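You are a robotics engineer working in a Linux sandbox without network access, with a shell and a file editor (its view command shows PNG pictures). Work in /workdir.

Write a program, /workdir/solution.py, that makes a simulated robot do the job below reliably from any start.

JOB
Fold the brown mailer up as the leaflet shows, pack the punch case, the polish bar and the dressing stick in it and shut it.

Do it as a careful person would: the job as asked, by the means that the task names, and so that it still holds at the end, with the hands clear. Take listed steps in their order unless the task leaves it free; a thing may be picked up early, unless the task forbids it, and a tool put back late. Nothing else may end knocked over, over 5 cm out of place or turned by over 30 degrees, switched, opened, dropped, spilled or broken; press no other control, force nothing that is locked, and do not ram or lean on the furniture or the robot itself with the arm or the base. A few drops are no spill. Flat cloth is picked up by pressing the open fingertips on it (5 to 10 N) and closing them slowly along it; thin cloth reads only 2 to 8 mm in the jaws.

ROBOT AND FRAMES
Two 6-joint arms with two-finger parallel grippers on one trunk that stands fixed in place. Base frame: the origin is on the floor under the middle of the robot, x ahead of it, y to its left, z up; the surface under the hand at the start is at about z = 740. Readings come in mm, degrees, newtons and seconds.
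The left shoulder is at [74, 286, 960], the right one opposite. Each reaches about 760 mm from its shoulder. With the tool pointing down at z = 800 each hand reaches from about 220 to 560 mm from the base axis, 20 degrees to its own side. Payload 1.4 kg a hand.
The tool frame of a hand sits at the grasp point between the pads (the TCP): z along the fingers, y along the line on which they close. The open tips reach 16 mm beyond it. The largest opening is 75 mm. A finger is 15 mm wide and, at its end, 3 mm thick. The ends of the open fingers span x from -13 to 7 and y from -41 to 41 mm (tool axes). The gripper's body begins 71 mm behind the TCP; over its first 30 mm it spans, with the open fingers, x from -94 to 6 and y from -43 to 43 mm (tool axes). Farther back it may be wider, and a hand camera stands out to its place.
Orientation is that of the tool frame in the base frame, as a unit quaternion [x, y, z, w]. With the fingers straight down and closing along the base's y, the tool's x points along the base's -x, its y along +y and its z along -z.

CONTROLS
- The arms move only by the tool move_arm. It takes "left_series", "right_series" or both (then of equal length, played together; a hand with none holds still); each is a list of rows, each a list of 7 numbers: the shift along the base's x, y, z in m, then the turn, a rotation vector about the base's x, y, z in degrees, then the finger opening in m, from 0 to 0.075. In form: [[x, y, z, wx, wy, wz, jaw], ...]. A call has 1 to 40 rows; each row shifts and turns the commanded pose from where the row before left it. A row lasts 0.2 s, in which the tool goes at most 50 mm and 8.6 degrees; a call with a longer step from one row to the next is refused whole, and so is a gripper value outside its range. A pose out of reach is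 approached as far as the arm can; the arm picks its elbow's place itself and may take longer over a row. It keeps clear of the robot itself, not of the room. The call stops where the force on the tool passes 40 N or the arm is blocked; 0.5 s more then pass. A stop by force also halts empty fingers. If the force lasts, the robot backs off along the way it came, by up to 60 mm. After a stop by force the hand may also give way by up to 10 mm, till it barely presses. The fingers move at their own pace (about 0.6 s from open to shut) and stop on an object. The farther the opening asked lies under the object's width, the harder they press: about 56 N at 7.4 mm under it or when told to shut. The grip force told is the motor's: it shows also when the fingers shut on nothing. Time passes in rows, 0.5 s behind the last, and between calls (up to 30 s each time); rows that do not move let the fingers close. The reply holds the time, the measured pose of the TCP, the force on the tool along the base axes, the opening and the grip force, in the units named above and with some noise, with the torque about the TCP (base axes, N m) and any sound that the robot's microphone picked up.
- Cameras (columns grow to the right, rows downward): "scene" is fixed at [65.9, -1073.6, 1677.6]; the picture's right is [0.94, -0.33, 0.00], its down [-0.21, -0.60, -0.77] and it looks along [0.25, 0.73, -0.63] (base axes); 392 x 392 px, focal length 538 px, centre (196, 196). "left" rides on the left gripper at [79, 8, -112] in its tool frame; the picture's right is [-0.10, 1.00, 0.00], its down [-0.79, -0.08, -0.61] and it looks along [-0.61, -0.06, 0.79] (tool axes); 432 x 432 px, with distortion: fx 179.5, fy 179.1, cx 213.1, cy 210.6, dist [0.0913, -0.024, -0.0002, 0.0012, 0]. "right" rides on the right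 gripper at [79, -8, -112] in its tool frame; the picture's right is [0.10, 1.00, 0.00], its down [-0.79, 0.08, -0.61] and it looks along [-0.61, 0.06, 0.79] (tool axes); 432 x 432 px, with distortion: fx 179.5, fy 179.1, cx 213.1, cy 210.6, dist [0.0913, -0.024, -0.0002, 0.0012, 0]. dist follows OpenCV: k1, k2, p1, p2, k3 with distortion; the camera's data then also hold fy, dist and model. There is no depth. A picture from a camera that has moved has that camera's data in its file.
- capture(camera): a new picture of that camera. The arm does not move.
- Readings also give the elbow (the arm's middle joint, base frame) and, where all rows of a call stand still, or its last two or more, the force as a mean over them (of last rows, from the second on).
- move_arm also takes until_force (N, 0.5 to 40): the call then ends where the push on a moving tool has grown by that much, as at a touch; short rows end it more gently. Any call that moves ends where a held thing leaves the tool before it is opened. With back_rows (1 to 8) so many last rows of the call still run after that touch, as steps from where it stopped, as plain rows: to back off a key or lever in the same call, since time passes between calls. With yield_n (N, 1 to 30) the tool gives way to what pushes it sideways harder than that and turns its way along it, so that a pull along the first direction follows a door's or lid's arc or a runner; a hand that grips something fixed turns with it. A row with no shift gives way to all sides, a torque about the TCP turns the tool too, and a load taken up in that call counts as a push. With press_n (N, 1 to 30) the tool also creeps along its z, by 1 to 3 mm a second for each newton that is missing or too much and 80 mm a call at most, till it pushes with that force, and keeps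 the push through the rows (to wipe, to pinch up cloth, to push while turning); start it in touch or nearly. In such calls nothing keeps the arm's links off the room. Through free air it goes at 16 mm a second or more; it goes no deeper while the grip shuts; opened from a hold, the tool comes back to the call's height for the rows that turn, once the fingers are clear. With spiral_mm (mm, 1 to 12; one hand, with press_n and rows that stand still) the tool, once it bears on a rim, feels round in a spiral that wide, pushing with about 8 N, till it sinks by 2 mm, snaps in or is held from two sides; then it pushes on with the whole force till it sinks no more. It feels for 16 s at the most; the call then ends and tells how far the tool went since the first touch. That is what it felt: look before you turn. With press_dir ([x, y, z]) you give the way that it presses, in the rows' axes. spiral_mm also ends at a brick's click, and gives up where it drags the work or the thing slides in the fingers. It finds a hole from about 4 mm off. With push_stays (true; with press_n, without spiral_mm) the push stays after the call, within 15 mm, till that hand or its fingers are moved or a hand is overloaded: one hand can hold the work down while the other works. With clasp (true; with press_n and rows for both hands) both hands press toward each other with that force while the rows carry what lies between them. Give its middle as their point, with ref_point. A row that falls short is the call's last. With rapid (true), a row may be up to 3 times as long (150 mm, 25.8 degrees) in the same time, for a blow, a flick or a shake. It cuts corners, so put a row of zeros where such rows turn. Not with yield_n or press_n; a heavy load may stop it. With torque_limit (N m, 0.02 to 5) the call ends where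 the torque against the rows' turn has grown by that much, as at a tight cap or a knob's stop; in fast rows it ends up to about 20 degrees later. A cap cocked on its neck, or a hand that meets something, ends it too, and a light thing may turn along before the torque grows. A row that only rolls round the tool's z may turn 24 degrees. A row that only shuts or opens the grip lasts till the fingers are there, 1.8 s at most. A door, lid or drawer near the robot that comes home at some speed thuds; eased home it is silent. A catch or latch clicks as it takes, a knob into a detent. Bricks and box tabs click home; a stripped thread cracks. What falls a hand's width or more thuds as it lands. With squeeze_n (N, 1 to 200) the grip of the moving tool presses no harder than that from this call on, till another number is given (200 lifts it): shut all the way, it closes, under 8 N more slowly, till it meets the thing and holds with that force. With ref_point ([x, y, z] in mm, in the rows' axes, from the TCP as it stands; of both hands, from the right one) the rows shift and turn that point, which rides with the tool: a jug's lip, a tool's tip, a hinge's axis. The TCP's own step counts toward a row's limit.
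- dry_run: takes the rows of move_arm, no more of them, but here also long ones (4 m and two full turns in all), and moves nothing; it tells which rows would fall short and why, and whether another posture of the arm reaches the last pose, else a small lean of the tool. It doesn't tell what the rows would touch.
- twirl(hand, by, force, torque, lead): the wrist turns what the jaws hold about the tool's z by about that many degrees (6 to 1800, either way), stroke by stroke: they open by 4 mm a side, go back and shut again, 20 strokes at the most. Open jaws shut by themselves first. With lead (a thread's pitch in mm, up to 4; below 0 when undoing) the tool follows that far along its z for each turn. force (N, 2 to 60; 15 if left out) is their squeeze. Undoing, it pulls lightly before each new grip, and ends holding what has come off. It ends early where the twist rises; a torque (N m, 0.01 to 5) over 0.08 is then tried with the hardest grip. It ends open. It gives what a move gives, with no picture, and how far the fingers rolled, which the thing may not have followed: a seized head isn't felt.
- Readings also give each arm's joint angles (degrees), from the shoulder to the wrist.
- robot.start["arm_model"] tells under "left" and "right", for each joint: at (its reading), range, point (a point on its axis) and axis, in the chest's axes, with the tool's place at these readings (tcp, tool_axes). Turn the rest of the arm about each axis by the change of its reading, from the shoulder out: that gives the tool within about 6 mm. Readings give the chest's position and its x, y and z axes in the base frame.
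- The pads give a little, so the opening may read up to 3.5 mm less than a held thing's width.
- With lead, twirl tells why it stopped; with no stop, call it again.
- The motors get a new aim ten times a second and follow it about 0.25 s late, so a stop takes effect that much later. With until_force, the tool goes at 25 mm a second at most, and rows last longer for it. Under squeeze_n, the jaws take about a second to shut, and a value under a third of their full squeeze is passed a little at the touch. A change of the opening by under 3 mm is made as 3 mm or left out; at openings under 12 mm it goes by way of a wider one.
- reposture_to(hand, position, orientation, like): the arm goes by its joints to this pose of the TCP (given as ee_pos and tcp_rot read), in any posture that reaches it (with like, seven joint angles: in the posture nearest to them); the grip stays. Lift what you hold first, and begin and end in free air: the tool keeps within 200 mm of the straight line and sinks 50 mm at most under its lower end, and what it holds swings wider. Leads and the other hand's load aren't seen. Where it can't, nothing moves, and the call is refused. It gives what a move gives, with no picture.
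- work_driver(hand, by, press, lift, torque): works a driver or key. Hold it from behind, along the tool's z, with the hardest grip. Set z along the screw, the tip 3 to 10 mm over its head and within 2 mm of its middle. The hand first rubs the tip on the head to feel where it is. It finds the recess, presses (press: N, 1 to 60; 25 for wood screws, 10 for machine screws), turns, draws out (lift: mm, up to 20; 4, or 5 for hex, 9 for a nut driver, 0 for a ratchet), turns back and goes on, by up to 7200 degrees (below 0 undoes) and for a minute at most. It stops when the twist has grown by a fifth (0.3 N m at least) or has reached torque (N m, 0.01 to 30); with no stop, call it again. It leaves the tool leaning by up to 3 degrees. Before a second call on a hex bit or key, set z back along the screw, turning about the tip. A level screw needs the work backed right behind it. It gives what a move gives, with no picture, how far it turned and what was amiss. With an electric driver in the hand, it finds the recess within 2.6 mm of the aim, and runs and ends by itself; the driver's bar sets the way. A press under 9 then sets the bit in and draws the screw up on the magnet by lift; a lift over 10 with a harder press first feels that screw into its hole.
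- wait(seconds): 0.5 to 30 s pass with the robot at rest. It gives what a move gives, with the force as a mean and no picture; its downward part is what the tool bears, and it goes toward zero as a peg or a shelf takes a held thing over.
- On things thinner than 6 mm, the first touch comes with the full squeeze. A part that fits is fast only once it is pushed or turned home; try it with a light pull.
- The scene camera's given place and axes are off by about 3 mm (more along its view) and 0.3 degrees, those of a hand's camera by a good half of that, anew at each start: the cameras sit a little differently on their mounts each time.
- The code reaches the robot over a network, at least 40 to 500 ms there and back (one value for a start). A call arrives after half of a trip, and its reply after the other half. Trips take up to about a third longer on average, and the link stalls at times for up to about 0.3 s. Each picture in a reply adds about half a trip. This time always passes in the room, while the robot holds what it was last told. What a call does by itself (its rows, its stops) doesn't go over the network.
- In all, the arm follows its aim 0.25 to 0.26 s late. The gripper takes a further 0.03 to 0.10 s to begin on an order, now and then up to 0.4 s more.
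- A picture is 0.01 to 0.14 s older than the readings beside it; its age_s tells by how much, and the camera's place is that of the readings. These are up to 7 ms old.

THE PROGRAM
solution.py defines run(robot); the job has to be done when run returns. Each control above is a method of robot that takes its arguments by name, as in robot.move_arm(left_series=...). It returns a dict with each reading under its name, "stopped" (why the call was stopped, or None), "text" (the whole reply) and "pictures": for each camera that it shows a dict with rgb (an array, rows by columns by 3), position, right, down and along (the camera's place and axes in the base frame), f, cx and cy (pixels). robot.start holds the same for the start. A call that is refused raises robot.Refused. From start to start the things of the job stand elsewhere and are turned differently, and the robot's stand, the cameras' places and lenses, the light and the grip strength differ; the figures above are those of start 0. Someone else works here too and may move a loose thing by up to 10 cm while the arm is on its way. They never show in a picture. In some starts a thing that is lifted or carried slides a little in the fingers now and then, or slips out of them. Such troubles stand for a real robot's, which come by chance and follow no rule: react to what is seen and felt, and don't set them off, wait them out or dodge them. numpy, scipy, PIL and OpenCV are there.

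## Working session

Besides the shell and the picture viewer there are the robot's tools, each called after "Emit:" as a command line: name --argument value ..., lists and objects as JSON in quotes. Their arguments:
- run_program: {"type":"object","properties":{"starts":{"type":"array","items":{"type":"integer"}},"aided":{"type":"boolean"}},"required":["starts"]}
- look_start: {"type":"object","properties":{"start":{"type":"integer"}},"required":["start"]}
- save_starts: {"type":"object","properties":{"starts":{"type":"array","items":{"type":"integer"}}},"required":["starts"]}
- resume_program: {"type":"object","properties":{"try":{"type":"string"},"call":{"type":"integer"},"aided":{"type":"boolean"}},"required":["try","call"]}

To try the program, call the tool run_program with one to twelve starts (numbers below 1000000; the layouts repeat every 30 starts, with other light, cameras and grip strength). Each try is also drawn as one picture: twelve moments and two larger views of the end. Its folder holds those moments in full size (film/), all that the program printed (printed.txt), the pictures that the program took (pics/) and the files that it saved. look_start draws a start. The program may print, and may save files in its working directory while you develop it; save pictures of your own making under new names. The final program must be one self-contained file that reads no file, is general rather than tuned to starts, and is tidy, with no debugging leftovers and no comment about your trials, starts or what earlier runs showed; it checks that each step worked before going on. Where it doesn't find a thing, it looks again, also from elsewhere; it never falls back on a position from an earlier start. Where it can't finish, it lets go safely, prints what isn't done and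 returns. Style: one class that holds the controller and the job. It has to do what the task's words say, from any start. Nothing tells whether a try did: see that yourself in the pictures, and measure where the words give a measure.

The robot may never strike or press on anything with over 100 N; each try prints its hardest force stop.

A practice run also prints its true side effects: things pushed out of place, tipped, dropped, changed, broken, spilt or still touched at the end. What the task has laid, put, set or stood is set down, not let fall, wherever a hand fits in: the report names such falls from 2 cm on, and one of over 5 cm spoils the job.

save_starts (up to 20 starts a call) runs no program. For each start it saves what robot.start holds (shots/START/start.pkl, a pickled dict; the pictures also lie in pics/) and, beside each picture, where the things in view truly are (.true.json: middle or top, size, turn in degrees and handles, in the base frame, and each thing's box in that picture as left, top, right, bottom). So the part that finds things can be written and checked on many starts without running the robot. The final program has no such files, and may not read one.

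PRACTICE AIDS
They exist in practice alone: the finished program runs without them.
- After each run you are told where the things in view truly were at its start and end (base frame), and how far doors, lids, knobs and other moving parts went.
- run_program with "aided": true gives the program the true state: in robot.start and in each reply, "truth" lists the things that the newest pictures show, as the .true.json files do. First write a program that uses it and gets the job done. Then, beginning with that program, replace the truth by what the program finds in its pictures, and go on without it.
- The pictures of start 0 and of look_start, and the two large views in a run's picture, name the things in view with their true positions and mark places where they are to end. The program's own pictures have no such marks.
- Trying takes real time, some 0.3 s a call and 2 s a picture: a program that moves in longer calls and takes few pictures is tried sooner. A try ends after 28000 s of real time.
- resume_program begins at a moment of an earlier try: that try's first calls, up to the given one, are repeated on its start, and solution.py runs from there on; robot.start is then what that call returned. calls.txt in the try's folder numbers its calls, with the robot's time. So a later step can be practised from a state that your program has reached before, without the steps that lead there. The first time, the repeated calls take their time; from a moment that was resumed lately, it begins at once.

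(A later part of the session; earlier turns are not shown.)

```bash
cd /workdir; ls; wc -l src/*.py dev/*.py
```

```text
dev
kin0.py
lc.sh
lg.sh
mk.sh
mont.py
pics
runs
shots
solution.py
src
start0
v
   276 src/a_head.py
   177 src/b_pics.py
   123 src/c_arm.py
    13 src/d_eye.py
   398 src/e_fold.py
    79 dev/base.py
   148 dev/base2.py
    68 dev/cal0.py
    30 dev/cal1.py
    50 dev/cal2.py
     6 dev/cal3.py
    26 dev/cal4.py
    54 dev/clear.py
    11 dev/e1.py
    13 dev/e10.py
    22 dev/e11.py
    13 dev/e12.py
    23 dev/e13.py
     6 dev/e14.py
    26 dev/e15.py
    18 dev/e16.py
     9 dev/e17.py
    10 dev/e18.py
    14 dev/e19.py
    25 dev/e2.py
     6 dev/e20.py
     6 dev/e21.py
     5 dev/e22.py
     8 dev/e23.py
    11 dev/e24.py
    12 dev/e25.py
     4 dev/e26.py
     7 dev/e27.py
    17 dev/e28.py
     6 dev/e29.py
    10 dev/e3.py
     7 dev/e30.py
     3 dev/e31.py
     5 dev/e32.py
     9 dev/e33.py
    24 dev/e34.py
     7 dev/e35.py
     7 dev/e36.py
     6 dev/e37.py
     5 dev/e38.py
     9 dev/e39.py
    17 dev/e4.py
     7 dev/e40.py
     9 dev/e41.py
     7 dev/e42.py
     4 dev/e43.py
     9 dev/e44.py
     4 dev/e45.py
    13 dev/e5.py
    19 dev/e6.py
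    16 dev/e7.py
    19 dev/e8.py
    11 dev/e9.py
    13 dev/f1.py
    10 dev/f2.py
    27 dev/geo.py
    22 dev/lag.py
    41 dev/mock.py
    59 dev/ops.py
    68 dev/ops2.py
    82 dev/ops3.py
    65 dev/ops4.py
    32 dev/ops5.py
    18 dev/tipfit.py
    20 dev/vis0.py
  2404 total
```

```bash
cd /workdir; cat src/a_head.py
```

```text
"""Folds the brown mailer as its leaflet shows, packs three things in it and shuts it.

Lengths are in mm, angles in degrees, forces in N and moments in N m.  A side is +1 (left) or -1
(right) and names a hand as well as a half of the mailer.  The mailer frame lies on the table under
the middle of the mailer's bottom, with x toward the lid and y to the left.
"""
import re
from collections import Counter, namedtuple

import cv2
import numpy as np
from scipy.optimize import least_squares
from scipy.spatial.transform import Rotation

SIDES = (1, -1)
HAND = {1: "left", -1: "right"}
TABLE = 740.0
UP = np.array([0.0, 0.0, 1.0])
ZERO = np.zeros(3)
EYE = np.eye(3)


def rot(vector):
    return cv2.Rodrigues(np.radians(np.asarray(vector, float)))[0]


def rot_vector(matrix):
    return Rotation.from_matrix(matrix).as_rotvec(degrees=True)


def rx(angle):
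    return rot((angle, 0, 0))


def ry(angle):
    return rot((0, angle, 0))


def rz(angle):
    return rot((0, 0, angle))


def sin(angle):
    return np.sin(np.radians(angle))


def cos(angle):
    return np.cos(np.radians(angle))


def bearing(x, y):
    return np.degrees(np.arctan2(y, x))


def norm(vectors):
    return np.linalg.norm(vectors, axis=-1)


def unit(vectors):
    return vectors / (norm(vectors)[..., None] + 1e-9)


def sweep(start, end, step):
    """Evenly spaced values after start, up to and including end."""
    return np.linspace(start, end, int(np.ceil(abs(end - start) / step + 1e-6)) + 1)[1:]


# ---------------------------------------------------------------------------------------- the arms

DOWN = np.diag([-1.0, 1.0, -1.0])
TIP = (-1, 0, 16)                # middle of the shut fingertips, in tool axes
CORNER = (7, 0, 16)              # their corner on the camera's side
UPPER_ARM, FOREARM, ELBOW_KINK, WRIST = 264.0, 252.24, 13.76, 74.0
JOINT_LOW = np.array([-148, -88, 20, -88, 2, -118])
JOINT_HIGH = np.array([173, 118, 175, 88, 178, 118])
STIFFNESS = np.radians([80, 80, 80, 10, 10, 10])             # N m for each degree
STICTION = np.array([0.17, 0.42, 0.42, 0.30, 0.32, 0.32])    # what a joint trails by
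# Likely size of an arm's errors: joint zeros, shift and turn of its foot, shift and turn of its camera.
ARM_ERROR = np.array([0.5, 1, 1, 2, 2, 2] + [6] * 3 + [0.5] * 3 + [2] * 3 + [0.2] * 3)

# Where a hand is to be.  jaw None keeps the opening; load is the force and moment it is to exert.
Pose = namedtuple("Pose", "tcp axes jaw load", defaults=(None, np.zeros(6)))


def arm_foot(side):
    return np.array([60.0, 300.0 * side, 960.0])


def arm_chain(side, q):
    """A point on each joint's axis, the axes, and the tool's place and axes at these joint angles."""
    swing = rz(-side * q[0])
    shoulder = arm_foot(side) + swing @ (20, 0, 0)
    elbow = shoulder + swing @ ry(q[1]) @ UP * UPPER_ARM
    pitch = elbow + swing @ ry(q[1] + q[2] - ELBOW_KINK) @ UP * FOREARM
    pitched = swing @ ry(q[1] + q[2] + q[3] - 180)
    wrist = pitch - pitched[:, 2] * WRIST
    tilted = pitched @ rx(side * (q[4] - 90))
    tool = tilted @ rz(side * q[5]) @ DOWN
    points = np.array([arm_foot(side), shoulder, elbow, pitch, wrist, wrist])
    axes = np.array([-side * UP, *[swing[:, 1]] * 3, side * pitched[:, 0], side * tilted[:, 2]])
    return points, axes, wrist + tool @ (44, 0, 166.3), tool


def tool_at(side, q):
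    return arm_chain(side, q)[2:]


def joints_for(side, tcp, axes):
    """Joint angles for a tool pose; beyond the arm's reach, those of the stretched arm."""
    wrist = tcp - axes @ (44, 0, 166.3) - arm_foot(side)
    swing = bearing(*wrist[:2])
    pitch, tilt, roll = Rotation.from_matrix(rz(-swing) @ axes @ DOWN).as_euler("YXZ", degrees=True)
    out, high = norm(wrist[:2]) - 20 + WRIST * sin(pitch), wrist[2] + WRIST * cos(pitch)
    bend = (out ** 2 + high ** 2 - UPPER_ARM ** 2 - FOREARM ** 2) / (2 * UPPER_ARM * FOREARM)
    bend = np.degrees(np.arccos(np.clip(bend, -1, 1)))
    shoulder = bearing(high, out) - bearing(UPPER_ARM + FOREARM * cos(bend), FOREARM * sin(bend))
    elbow = bend + ELBOW_KINK
    return np.array([-side * swing, shoulder, elbow, pitch + 180 - shoulder - elbow,
                     90 + side * tilt, side * roll])


def joint_room(side, pose):
    """How far the nearest joint is from its end at this pose."""
    q = joints_for(side, pose.tcp, pose.axes)
    return min((q - JOINT_LOW).min(), (JOINT_HIGH - q).min())


def true_tool(side, q, error):
    """Where the tool really is when the joints read q."""
    tcp, axes = tool_at(side, q + error[:6])
    turn = rot(error[9:12])
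    return arm_foot(side) + turn @ (tcp - arm_foot(side)) + error[6:9], turn @ axes


def true_camera(side, q, picture, error):
    """Where a hand's camera really was for a picture, and its axes."""
    read_tcp, read_axes = tool_at(side, q)
    tcp, axes = true_tool(side, q, error)
    mount = read_axes.T @ (picture["position"] - read_tcp) + error[12:15]
    return tcp + axes @ mount, axes @ rot(error[15:]) @ read_axes.T @ camera_axes(picture)


def hand_pose(point, turn=EYE, jaw=None, spot=TIP, force=ZERO, moment=ZERO):
    """The hand, turned from straight down, with its spot (tool axes) at point and exerting force there."""
    axes = turn @ DOWN
    lever = axes @ spot
    return Pose(np.asarray(point) - lever, axes, jaw, np.r_[force, moment + np.cross(lever, force) / 1000])


def drawn_back(pose, distance, jaw=None):
    return Pose(pose.tcp - distance * pose.axes[:, 2], pose.axes, jaw)


def lifted(pose, height, jaw=None):
    return Pose(pose.tcp + height * UP, pose.axes, jaw)


# -------------------------------------------------------------------------------------- the mailer

HALF = 1.5                       # half the card's thickness
Panel = namedtuple("Panel", "parent hinge axis outline")


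def draw_blank():
    """The panels of the flat blank, parents first.  A positive angle folds a panel up."""
    def whole(left):
        return left + [(x, -y) for x, y in left[::-1]]

    panels = {
        "base": (None, (0, 0), (0, 0), whole([(-59, 98), (59, 98)])),
        "front": ("base", (-59, 0), (0, 1),
                  whole([(-121.5, 0.5), (-124.4, 7.1), (-131.5, 10), (-131.5, 95), (-59, 95)])),
        "back": ("base", (59, 0), (0, -1), whole([(59, 95), (131.7, 95)])),
        "lid": ("back", (131.7, 0), (0, -1), whole([(131.7, 87.3), (246.7, 87.3)])),
        "tuck": ("lid", (246.7, 0), (0, -1), whole([(246.7, 85), (290, 83), (305, 78), (311, 70), (313, 60)])),
    }
    ear = [(130, 95), (127.5, 125), (113.5, 150.3), (65, 150.3), (61.5, 146.5), (61.5, 95)]
    wing = [(133.5, 87.3), (135.5, 100), (140, 110), (147, 120), (157, 131), (170, 143), (181, 152),
            (216, 152), (238, 87.3)]
    inner = [(56, 178.2), (54.3, 249.3), (41, 249.3), (41, 253), (21, 253), (21, 249.3)]
    halves = {
        "front ear": ("front", 95, [(-x, y) for x, y in ear]),
        "back ear": ("back", 95, ear),
        "wing": ("lid", 87.3, wing),
        "outer": ("base", 98, [(-59.7, 98), (-59.7, 171.3), (59.7, 171.3), (59.7, 98)]),
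        "top": ("outer", 171.3, [(-57, 171.3), (-57, 178.2), (57, 178.2), (57, 171.3)]),
        "inner": ("top", 178.2, inner + [(-x, y) for x, y in inner[::-1]]),
    }
    for side in SIDES:
        for name, (parent, hinge, outline) in halves.items():
            panels[name, side] = ((parent, side) if parent in halves else parent, (0, side * hinge), (side, 0),
                                  [(x, side * y) for x, y in outline])
    return {name: Panel(parent, np.array([*hinge, HALF]), np.array([*axis, 0.0]), np.array(outline, float))
            for name, (parent, hinge, axis, outline) in panels.items()}


PANELS = draw_blank()
CREASES = list(PANELS)[1:]
# The packs in the order of the task, with their length, width and height.
PACKS = {"punch case": (125, 42, 17), "polish bar": (110, 36, 17), "dressing stick": (100, 25, 17)}
# How the hand leans back, leans out and turns while it pushes an ear in, by the ear's angle.
EAR_LEANS = {"back": [(-20, 0, 35, 30), (45, 5, 35, 35), (90, 22, 32, 52), (130, 30, 30, 65), (155, 32, 30, 70)],
             "front": [(-20, 10, 25, 55), (45, 10, 22, 58), (90, 8, 20, 65), (155, 2, 22, 70)]}
EAR_IN = 68


def wall_moment(angle):
    return 0.0052 * (0.4 * angle + 8)


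def lid_moment(angle):
    return np.interp(angle, (0, 13, 60, 90), (0, 0.16, 0.19, 0.25))


def tuck_moment(angle):
    """What it takes to bend the tuck flap on from where its first bend left it."""
    return np.interp(angle, (40, 79, 114), (0, 0.22, 0.26))


def mailer_frame(place):
    return rz(place[2]), np.array([place[0], place[1], TABLE])


def panel_frames(place, angles):
    """For each panel the turn and shift that take its points of the flat blank to the base frame."""
    frames = {"base": mailer_frame(place)}
    for name in CREASES:
        panel = PANELS[name]
        turn, shift = frames[panel.parent]
        fold = rot(panel.axis * angles[name])
        frames[name] = turn @ fold, turn @ (panel.hinge - fold @ panel.hinge) + shift
    return frames


def lineage(name):
    """The creases that move a panel."""
    return [] if name == "base" else [name] + lineage(PANELS[name].parent)


def rim_samples(outline, step):
    """Points along a polygon and the outward normals there."""
    winding = np.sign(cv2.contourArea(outline.astype(np.float32), True))
    points, normals = [], []
    for a, b in zip(outline, np.roll(outline, -1, 0)):
        count = round(norm(b - a) / step)
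        points += [[*(a + (b - a) * (i + 0.5) / count), HALF] for i in range(count)]
        normals += [winding * unit(np.array([b[1] - a[1], a[0] - b[0], 0]))] * count
    return np.array(points), np.array(normals)


def stencil(outline):
    """The polygon as a mask with cells of 1 mm, and the place of the first cell."""
    corner = np.floor(outline.min(0)) - 2
    mask = np.zeros(np.ceil(outline.max(0) - corner + 3).astype(int)[::-1], np.uint8)
    return cv2.fillPoly(mask, [np.round(16 * (outline - corner)).astype(np.int32)], 1, shift=4), corner


RIMS = {name: rim_samples(panel.outline, 6) for name, panel in PANELS.items()}
STENCILS = {name: stencil(panel.outline) for name, panel in PANELS.items()}
RIM_PANEL = np.concatenate([[i] * len(RIMS[name][0]) for i, name in enumerate(PANELS)])
MOVED_BY = np.array([[crease in lineage(name) for crease in CREASES] for name in PANELS])


def first_hit(eye, points, frames):
    """The panel (-1: none) that the ray from eye through each point meets first, and how far along."""
    hit, reach = np.full(len(points), -1), np.full(len(points), np.inf)
    for i, (name, (turn, shift)) in enumerate(frames.items()):
        start, ray = (eye - shift) @ turn, (points - eye) @ turn
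        along = (HALF - start[2]) / (ray[:, 2] + 1e-9)
        mask, corner = STENCILS[name]
        cell = np.clip(start[:2] + along[:, None] * ray[:, :2] - corner + 0.5, 0, np.array(mask.shape[::-1]) - 1)
        nearer = (mask[cell[:, 1].astype(int), cell[:, 0].astype(int)] > 0) & (along > 0) & (along < reach)
        hit[nearer], reach[nearer] = i, along[nearer]
    return hit, reach
```

```bash
cd /workdir; cat src/b_pics.py src/c_arm.py src/d_eye.py
```

```text
# ------------------------------------------------------------------------------------ the pictures

# A picture with the camera's true place and axes (columns: right, down, along) and maps made from it.
View = namedtuple("View", "picture eye axes card table warmth slope")
# Edges of the mailer that a view should show: points, their image normals, panels, and which have no card behind.
Edges = namedtuple("Edges", "points normals panels open")


def camera_axes(picture):
    return np.column_stack([picture["right"], picture["down"], picture["along"]])


def tints(rgb):
    """Red over green, green over blue, and the brightness of each pixel."""
    red, green, blue = np.moveaxis(cv2.GaussianBlur(rgb.astype(np.float32), (0, 0), 0.6), 2, 0)
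    total = red + green + blue + 20
    return (red - green) / total, (green - blue) / total, total


def make_view(picture, eye, axes):
    rgb = picture["rgb"].astype(np.float32)
    warm, yellow, total = tints(rgb)
    card = (warm > 0.005) & (warm < 0.17) & (yellow > 0.04) & (yellow < 0.2) & (warm + 0.5 * yellow > 0.055)
    table = (warm < -0.02) & (yellow > -0.025) & (total > 140)
    light = np.log(cv2.GaussianBlur(rgb, (0, 0), 0.8) + 15)
    dx, dy = (cv2.Sobel(light, -1, *order, scale=1 / 8) for order in ((1, 0), (0, 1)))
    slope = np.dstack([(dx * dx).mean(2), (dx * dy).mean(2), (dy * dy).mean(2)])
    return View(picture, eye, axes, card.astype(np.float32), table.astype(np.float32),
                rgb @ np.float32([1, -0.5, -0.5]), slope)


def project(view, points):
    """Pixels of points; those behind the camera or far to its side land outside the picture."""
    picture, local = view.picture, (points - view.eye) @ view.axes
    x, y = np.moveaxis(local[..., :2] / np.maximum(local[..., 2:], 1), -1, 0)
    k1, k2, p1, p2, _ = picture.get("dist", np.zeros(5))
    r2 = np.minimum(x * x + y * y, 3.2)
    gain = 1 + k1 * r2 + k2 * r2 * r2 + 2 * np.clip(p1 * y + p2 * x, -0.1, 0.1)
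    return np.stack([picture["f"] * (x * gain + p2 * r2) + picture["cx"],
                     picture.get("fy", picture["f"]) * (y * gain + p1 * r2) + picture["cy"]], -1)


def sample(image, pixels):
    """The image at an array (rows, columns, 2) of pixels; zero outside it."""
    return cv2.remap(image, np.clip(pixels, -9, 9999).astype(np.float32), None, cv2.INTER_LINEAR)


def visible_edges(view, frames):
    """The samples of the panels' rims that should show as an edge in this view."""
    points = np.vstack([RIMS[name][0] @ turn.T + shift for name, (turn, shift) in frames.items()])
    outward = np.vstack([RIMS[name][1] @ turn.T for name, (turn, _) in frames.items()])
    faces = np.array([turn[:, 2] for turn, _ in frames.values()])
    face, ray = faces[RIM_PANEL], points - view.eye
    along = np.cross(face, outward)
    across = unit(np.cross(ray, along))
    across *= np.sign((across * outward).sum(1))[:, None]
    gap = across * (2 * norm(ray) / view.picture["f"])[:, None]
    inside, depth = first_hit(view.eye, points - gap, frames)
    outside, beyond = first_hit(view.eye, points + gap, frames)
    steps = (abs((faces[outside] * face).sum(1)) < 0.8) | ((beyond - np.minimum(depth, 9)) * norm(ray) > 20)
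    points = points + HALF * face * np.sign((across * face).sum(1))[:, None]
    pixels = project(view, points)
    seen = (inside == RIM_PANEL) & (outside != RIM_PANEL) & ((outside < 0) | steps) & (beyond > 0.97)
    seen &= (pixels > 3).all(1) & (pixels < np.array(view.card.shape[::-1]) - 4).all(1)
    tangent, out = project(view, points + along) - pixels, project(view, points + across) - pixels
    normals = unit(tangent[:, ::-1] * (1, -1))
    normals *= np.sign((normals * out).sum(1))[:, None]
    seen &= norm(tangent) * norm(ray) / view.picture["f"] > 0.3
    return Edges(points[seen], normals[seen], RIM_PANEL[seen], outside[seen] < 0)


def profile(view, edges, offsets):
    """Pixels across each edge, and how steeply the picture changes there in that direction."""
    pixels = project(view, edges.points)[:, None] + offsets[:, None] * edges.normals[:, None]
    nx, ny = edges.normals.T
    weights = np.stack([nx * nx, 2 * nx * ny, ny * ny], 1)[:, None]
    return pixels, np.sqrt(np.maximum((sample(view.slope, pixels) * weights).sum(2), 0))


def find_edges(view, edges, reach):
    """Where the picture has each edge, within reach pixels, and the weight that finding deserves."""
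    offsets = np.arange(-reach - 4, reach + 4.1, 0.5)
    pixels, slope = profile(view, edges, offsets)
    card, table = (np.cumsum(sample(image, pixels), 1) for image in (view.card, view.table))
    at, rows = np.arange(8, len(offsets) - 8), np.arange(len(pixels))
    card_in, card_out = (card[:, at - 2] - card[:, at - 8]) / 6, (card[:, at + 7] - card[:, at + 1]) / 6
    table_out = (table[:, at + 7] - table[:, at + 1]) / 6
    farther = 0.2 * abs(offsets[at]) / reach

    # Card against the table: the middle of the change in colour.
    score = card_in * table_out * edges.open[:, None] - farther
    sharp, best = score.max(1) > 0.5, at[score.argmax(1)]
    run = sample(view.warmth, pixels)[rows[:, None], best[:, None] + np.arange(-8, 9)]
    first, last = run[:, :3].mean(1, keepdims=True), run[:, -3:].mean(1, keepdims=True)
    by_colour = offsets[best] - 4.25 + 0.5 * np.clip((run - last) / (first - last + 1e-3), -0.2, 1.2).sum(1)

    # Card against anything else: the steepest change.
    peaks = (slope[:, at] >= slope[:, at - 1]) & (slope[:, at] >= slope[:, at + 1])
    score = np.minimum(slope[:, at] / 0.08, 1) * peaks * card_in * np.maximum(card_out, edges.open[:, None])
    score -= 2 * farther
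    offset = np.where(sharp, by_colour, offsets[at[score.argmax(1)]])
    weight = np.where(sharp, 1.0, 0.4 * (score.max(1) > 0.25))
    return project(view, edges.points) + offset[:, None] * edges.normals, weight


def edge_system(view, place, angles, reach, sharp_only=False):
    """Normal equations that pull the model onto a view: for its place, its creases and the camera."""
    frames = panel_frames(place, angles)
    edges = visible_edges(view, frames)
    if not len(edges.points):
        return np.zeros((0, 9 + len(CREASES))), np.zeros(0), np.zeros(0)
    found, weight = find_edges(view, edges, reach)
    points, pixels = edges.points, project(view, edges.points)
    pull = np.stack([((project(view, points + d) - pixels) * edges.normals).sum(1) for d in EYE], 1)

    def about(origin):
        return np.radians(np.cross(points - origin, pull))

    columns = [pull[:, :2], about(frames["base"][1])[:, 2]]
    for i, name in enumerate(CREASES):
        turn, shift = frames[name]
        columns.append(about(turn @ PANELS[name].hinge + shift) @ turn @ PANELS[name].axis * MOVED_BY[edges.panels, i])
    rows = np.column_stack(columns + [-pull, -about(view.eye)])
    used = weight > (0.9 if sharp_only else 0)
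    return rows[used], ((found - pixels) * edges.normals).sum(1)[used], weight[used]


def robust_step(rows, misses, weight, scale, doubt, strayed):
    """Least squares that outliers do not sway, held by doubt to where it was before it strayed."""
    step = np.zeros(rows.shape[1])
    for width in scale * np.array([4, 2, 1, 1, 1]):
        trust = (weight / 0.7) ** 2 / (1 + ((misses - rows @ step) / width) ** 2) ** 2
        information = rows.T @ (rows * trust[:, None]) + np.diag(doubt ** -2.0)
        step = np.linalg.solve(information, rows.T @ (trust * misses) - strayed / doubt ** 2)
    return step, information


def fit_camera(view, place):
    """The view with its camera moved to where it saw the flat blank from, and how well that is known."""
    doubt, strayed = np.array([30.0] * 3 + [8.0] * 3), np.zeros(6)
    for reach in (16, 12, 8, 5, 3, 3):
        rows, misses, weight = edge_system(view, place, dict.fromkeys(CREASES, 0), reach, True)
        step, information = robust_step(rows[:, -6:], misses, weight, max(1, reach / 4), doubt, strayed)
        view = view._replace(eye=view.eye + step[:3], axes=rot(step[3:]) @ view.axes)
        strayed += step
    return view, information, np.sum(abs(misses) < 1)


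def search_place(views, place, angles, reach, swing):
    """The place within reach and swing where the outline best parts card from table, and its score."""
    frames, probes = panel_frames(place, angles), []
    turn, origin = frames["base"]
    for view in views:
        if reach > 100:
            points = np.vstack([RIMS[name][0] + depth * RIMS[name][1] for name in PANELS for depth in (-18, 18)])
            points = points[::3] @ turn.T + origin
        else:
            edges = visible_edges(view, frames)
            rim, ray = edges.points[edges.open][::2], edges.points[edges.open][::2] - view.eye
            out = edges.normals[edges.open][::2] @ view.axes[:, :2].T * norm(ray)[:, None] / view.picture["f"]
            points = np.vstack([rim + depth * out for depth in (-9, -3, 3, 9)])
        if len(points):
            sign = np.where(first_hit(view.eye, points, frames)[0] >= 0, 1.0, -1.0)
            probes.append((view, view.card - view.table, (points - origin) @ turn, sign))
    best, step = (0.0, tuple(place)), reach / 7
    for count in (7, 3, 3):
        x0, y0, yaw0 = best[1]
        grid = np.arange(-count, count + 1)
        shifts = np.array([(x0 + step * i, y0 + step * j, TABLE) for i in grid for j in grid])
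        for yaw in yaw0 + grid * step * swing / reach:
            scores = sum(sample(image, project(view, shifts[:, None] + points @ rz(yaw).T)) @ sign
                         for view, image, points, sign in probes) + np.zeros(len(shifts))
            best = max(best, (scores.max(), (*shifts[scores.argmax(), :2], yaw)))
        step /= 3
    return np.array(best[1]), best[0] / max(1, sum(len(probe[3]) for probe in probes))


class Packer:
    """Drives the two arms, keeps track of the mailer and the packs, and does the job."""

    def __init__(self, robot):
        self.robot, self.reading = robot, robot.start
        self.error = {side: np.zeros(len(ARM_ERROR)) for side in SIDES}
        self.aim, self.sent, self.trend, self.trim = {}, {}, {}, {}
        for side in SIDES:
            self.take_over(side)
        self.clicks = 0
        self.place, self.angles = np.array([340.0, 0.0, 0.0]), dict.fromkeys(CREASES, 0.0)
        self.packs, self.packed, self.locked = {}, [], []
        self.lead, self.stations, self.floor = -1, {}, None
        self.tries = Counter()

    # ---------------------------------------------------------------------------------- controller

    def joints(self, side):
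        hand = HAND[side]
        axes = Rotation.from_quat(self.reading[hand + "_tcp_rot"]).as_matrix()
        return joints_for(side, np.array(self.reading[hand + "_ee_pos"]), axes)

    def opening(self, side):
        return self.reading[HAND[side] + "_gripper_width"]

    def pose(self, side):
        return Pose(*true_tool(side, self.joints(side), self.error[side]))

    def joints_to(self, side, pose):
        """What the joints read when the hand is truly at this pose."""
        error, foot = self.error[side], arm_foot(side)
        back = rot(-error[9:12])
        return joints_for(side, foot + back @ (pose.tcp - error[6:9] - foot), back @ pose.axes) - error[:6]

    def take_over(self, side):
        """Goes on from where the hand is measured to be, as the robot does after a stop."""
        jaw = self.aim[side].jaw if side in self.aim else self.opening(side)
        self.aim[side] = self.pose(side)._replace(jaw=jaw)
        self.sent[side] = tool_at(side, self.joints(side))
        self.trend[side], self.trim[side] = np.zeros(6), np.zeros(6)

    def row_to(self, side, pose):
        """The next row.  It leads the soft joints by what friction and the load hold them back."""
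        q = self.joints_to(side, pose)
        self.trend[side] = np.clip(self.trend[side] + 10 * (q - self.joints_to(side, self.aim[side])), -1, 1)
        points, axes, tcp, _ = arm_chain(side, q)
        torque = np.cross(axes, (tcp - points) / 1000) @ pose.load[:3] + axes @ pose.load[3:]
        tcp, axes = tool_at(side, q + STICTION * self.trend[side] + self.trim[side] + torque / STIFFNESS)
        shift, turn = tcp - self.sent[side][0], rot_vector(axes @ self.sent[side][1].T)
        self.aim[side], self.sent[side] = pose, (tcp, axes)
        return np.r_[shift / 1000, turn, np.clip(pose.jaw, 0, 75) / 1000]

    def play(self, steps, squeeze=None):
        """Runs each hand through its poses, one to a row.  Raises when the arm meets something hard."""
        options = {} if squeeze is None else {"squeeze_n": squeeze}
        done, count = 0, max(map(len, steps.values()))
        while done < count:
            series, marks = {side: [] for side in steps}, []
            while done < count and len(marks) < 32:
                rows = {side: self.row_to(side, poses[min(done, len(poses) - 1)]) for side, poses in steps.items()}
                parts = 1 + int(max(max(norm(row[:3]) / 0.048, norm(row[3:6]) / 8.4) for row in rows.values()))
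                done += 1
                marks += [done] * parts
                for side, row in rows.items():
                    series[side] += [[*(row[:6] / parts), row[6]]] * parts
            self.reading = self.robot.move_arm(
                **{HAND[side] + "_series": rows for side, rows in series.items()}, **options)
            text, stopped = self.reading["text"], self.reading["stopped"]
            self.clicks += "click" in text
            if stopped or "out of reach" in text:
                for side in SIDES:
                    if side in steps or f"({HAND[side]} hand)" in text:
                        self.take_over(side)
                row = re.search(r"stopped in row (\d+).*left the tool", text)
                if stopped and not row:
                    raise RuntimeError(f"the arm was stopped: {stopped}")
                if row:
                    done = marks[min(int(row[1]), len(marks)) - 1]

    def move(self, side, *path, other=(), speed=35, rows=None, hold=0, squeeze=None):
        """Moves a hand (and the other one with it) in straight lines, at speed mm a row or in rows rows each."""
        steps = {}
        for hand, poses in ((side, path), (-side, other)):
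            start = self.aim[hand]
            for end in poses:
                shift, turn = end.tcp - start.tcp, rot_vector(end.axes @ start.axes.T)
                load, jaw = end.load - start.load, start.jaw if end.jaw is None else end.jaw
                count = rows or int(np.ceil(max(1, norm(shift) / speed, norm(turn) / 7 + norm(load[:3]) / 5)))
                steps.setdefault(hand, []).extend(
                    Pose(start.tcp + u * shift, rot(u * turn) @ start.axes, jaw, start.load + u * load)
                    for u in np.linspace(0, 1, count + 1)[1:])
                start = steps[hand][-1]
        self.play({hand: poses + poses[-1:] * hold for hand, poses in steps.items()}, squeeze)

    def travel(self, side, *path, other=(), hold=0):
        """Moves through free air, joint by joint."""
        steps = {}
        for hand, poses in ((side, path), (-side, other)):
            start = self.aim[hand]
            for end in poses:
                self.trim[hand] = np.zeros(6)
                q0, q1 = joints_for(hand, *start[:2]), joints_for(hand, *end[:2])
                count = 1 + int(max(abs(q1 - q0).max() / 7, norm(end.tcp - start.tcp) / 35))
                jaw = start.jaw if end.jaw is None else end.jaw
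                steps.setdefault(hand, []).extend(
                    Pose(*tool_at(hand, q), jaw) for q in np.linspace(q0, q1, count + 1)[1:])
                start = steps[hand][-1]
        self.play({hand: poses + poses[-1:] * hold for hand, poses in steps.items()})

    def settle(self, side):
        """Corrects, in free air, what the hand is still off its aim."""
        for _ in range(4):
            if norm(self.pose(side).tcp - self.aim[side].tcp) < 0.8:
                return
            miss = self.joints_to(side, self.aim[side]) - self.joints(side)
            trend = np.where(abs(miss) > 0.06, np.sign(miss), self.trend[side])
            self.trim[side] += np.where(trend == self.trend[side], miss, 0)
            self.trend[side] = trend
            self.move(side, self.aim[side], hold=1)

    def grip(self, side, jaw, squeeze=200, hold=3):
        self.move(side, self.aim[side]._replace(jaw=jaw), hold=hold, squeeze=squeeze)

    # -------------------------------------------------------------------------------------- seeing

    def view(self, side):
        picture = self.robot.capture(camera=HAND[side])["pictures"][HAND[side]]
        return make_view(picture, *true_camera(side, self.joints(side), picture, self.error[side]))

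    def lookout(self, side):
        """Where a hand waits, with the mailer in its camera's view."""
        return hand_pose((370, 190 * side, 930), ry(-8) @ rx(-35 * side), 0)

    def withdraw(self):
        self.travel(1, self.lookout(1), other=[self.lookout(-1)], hold=1)
```

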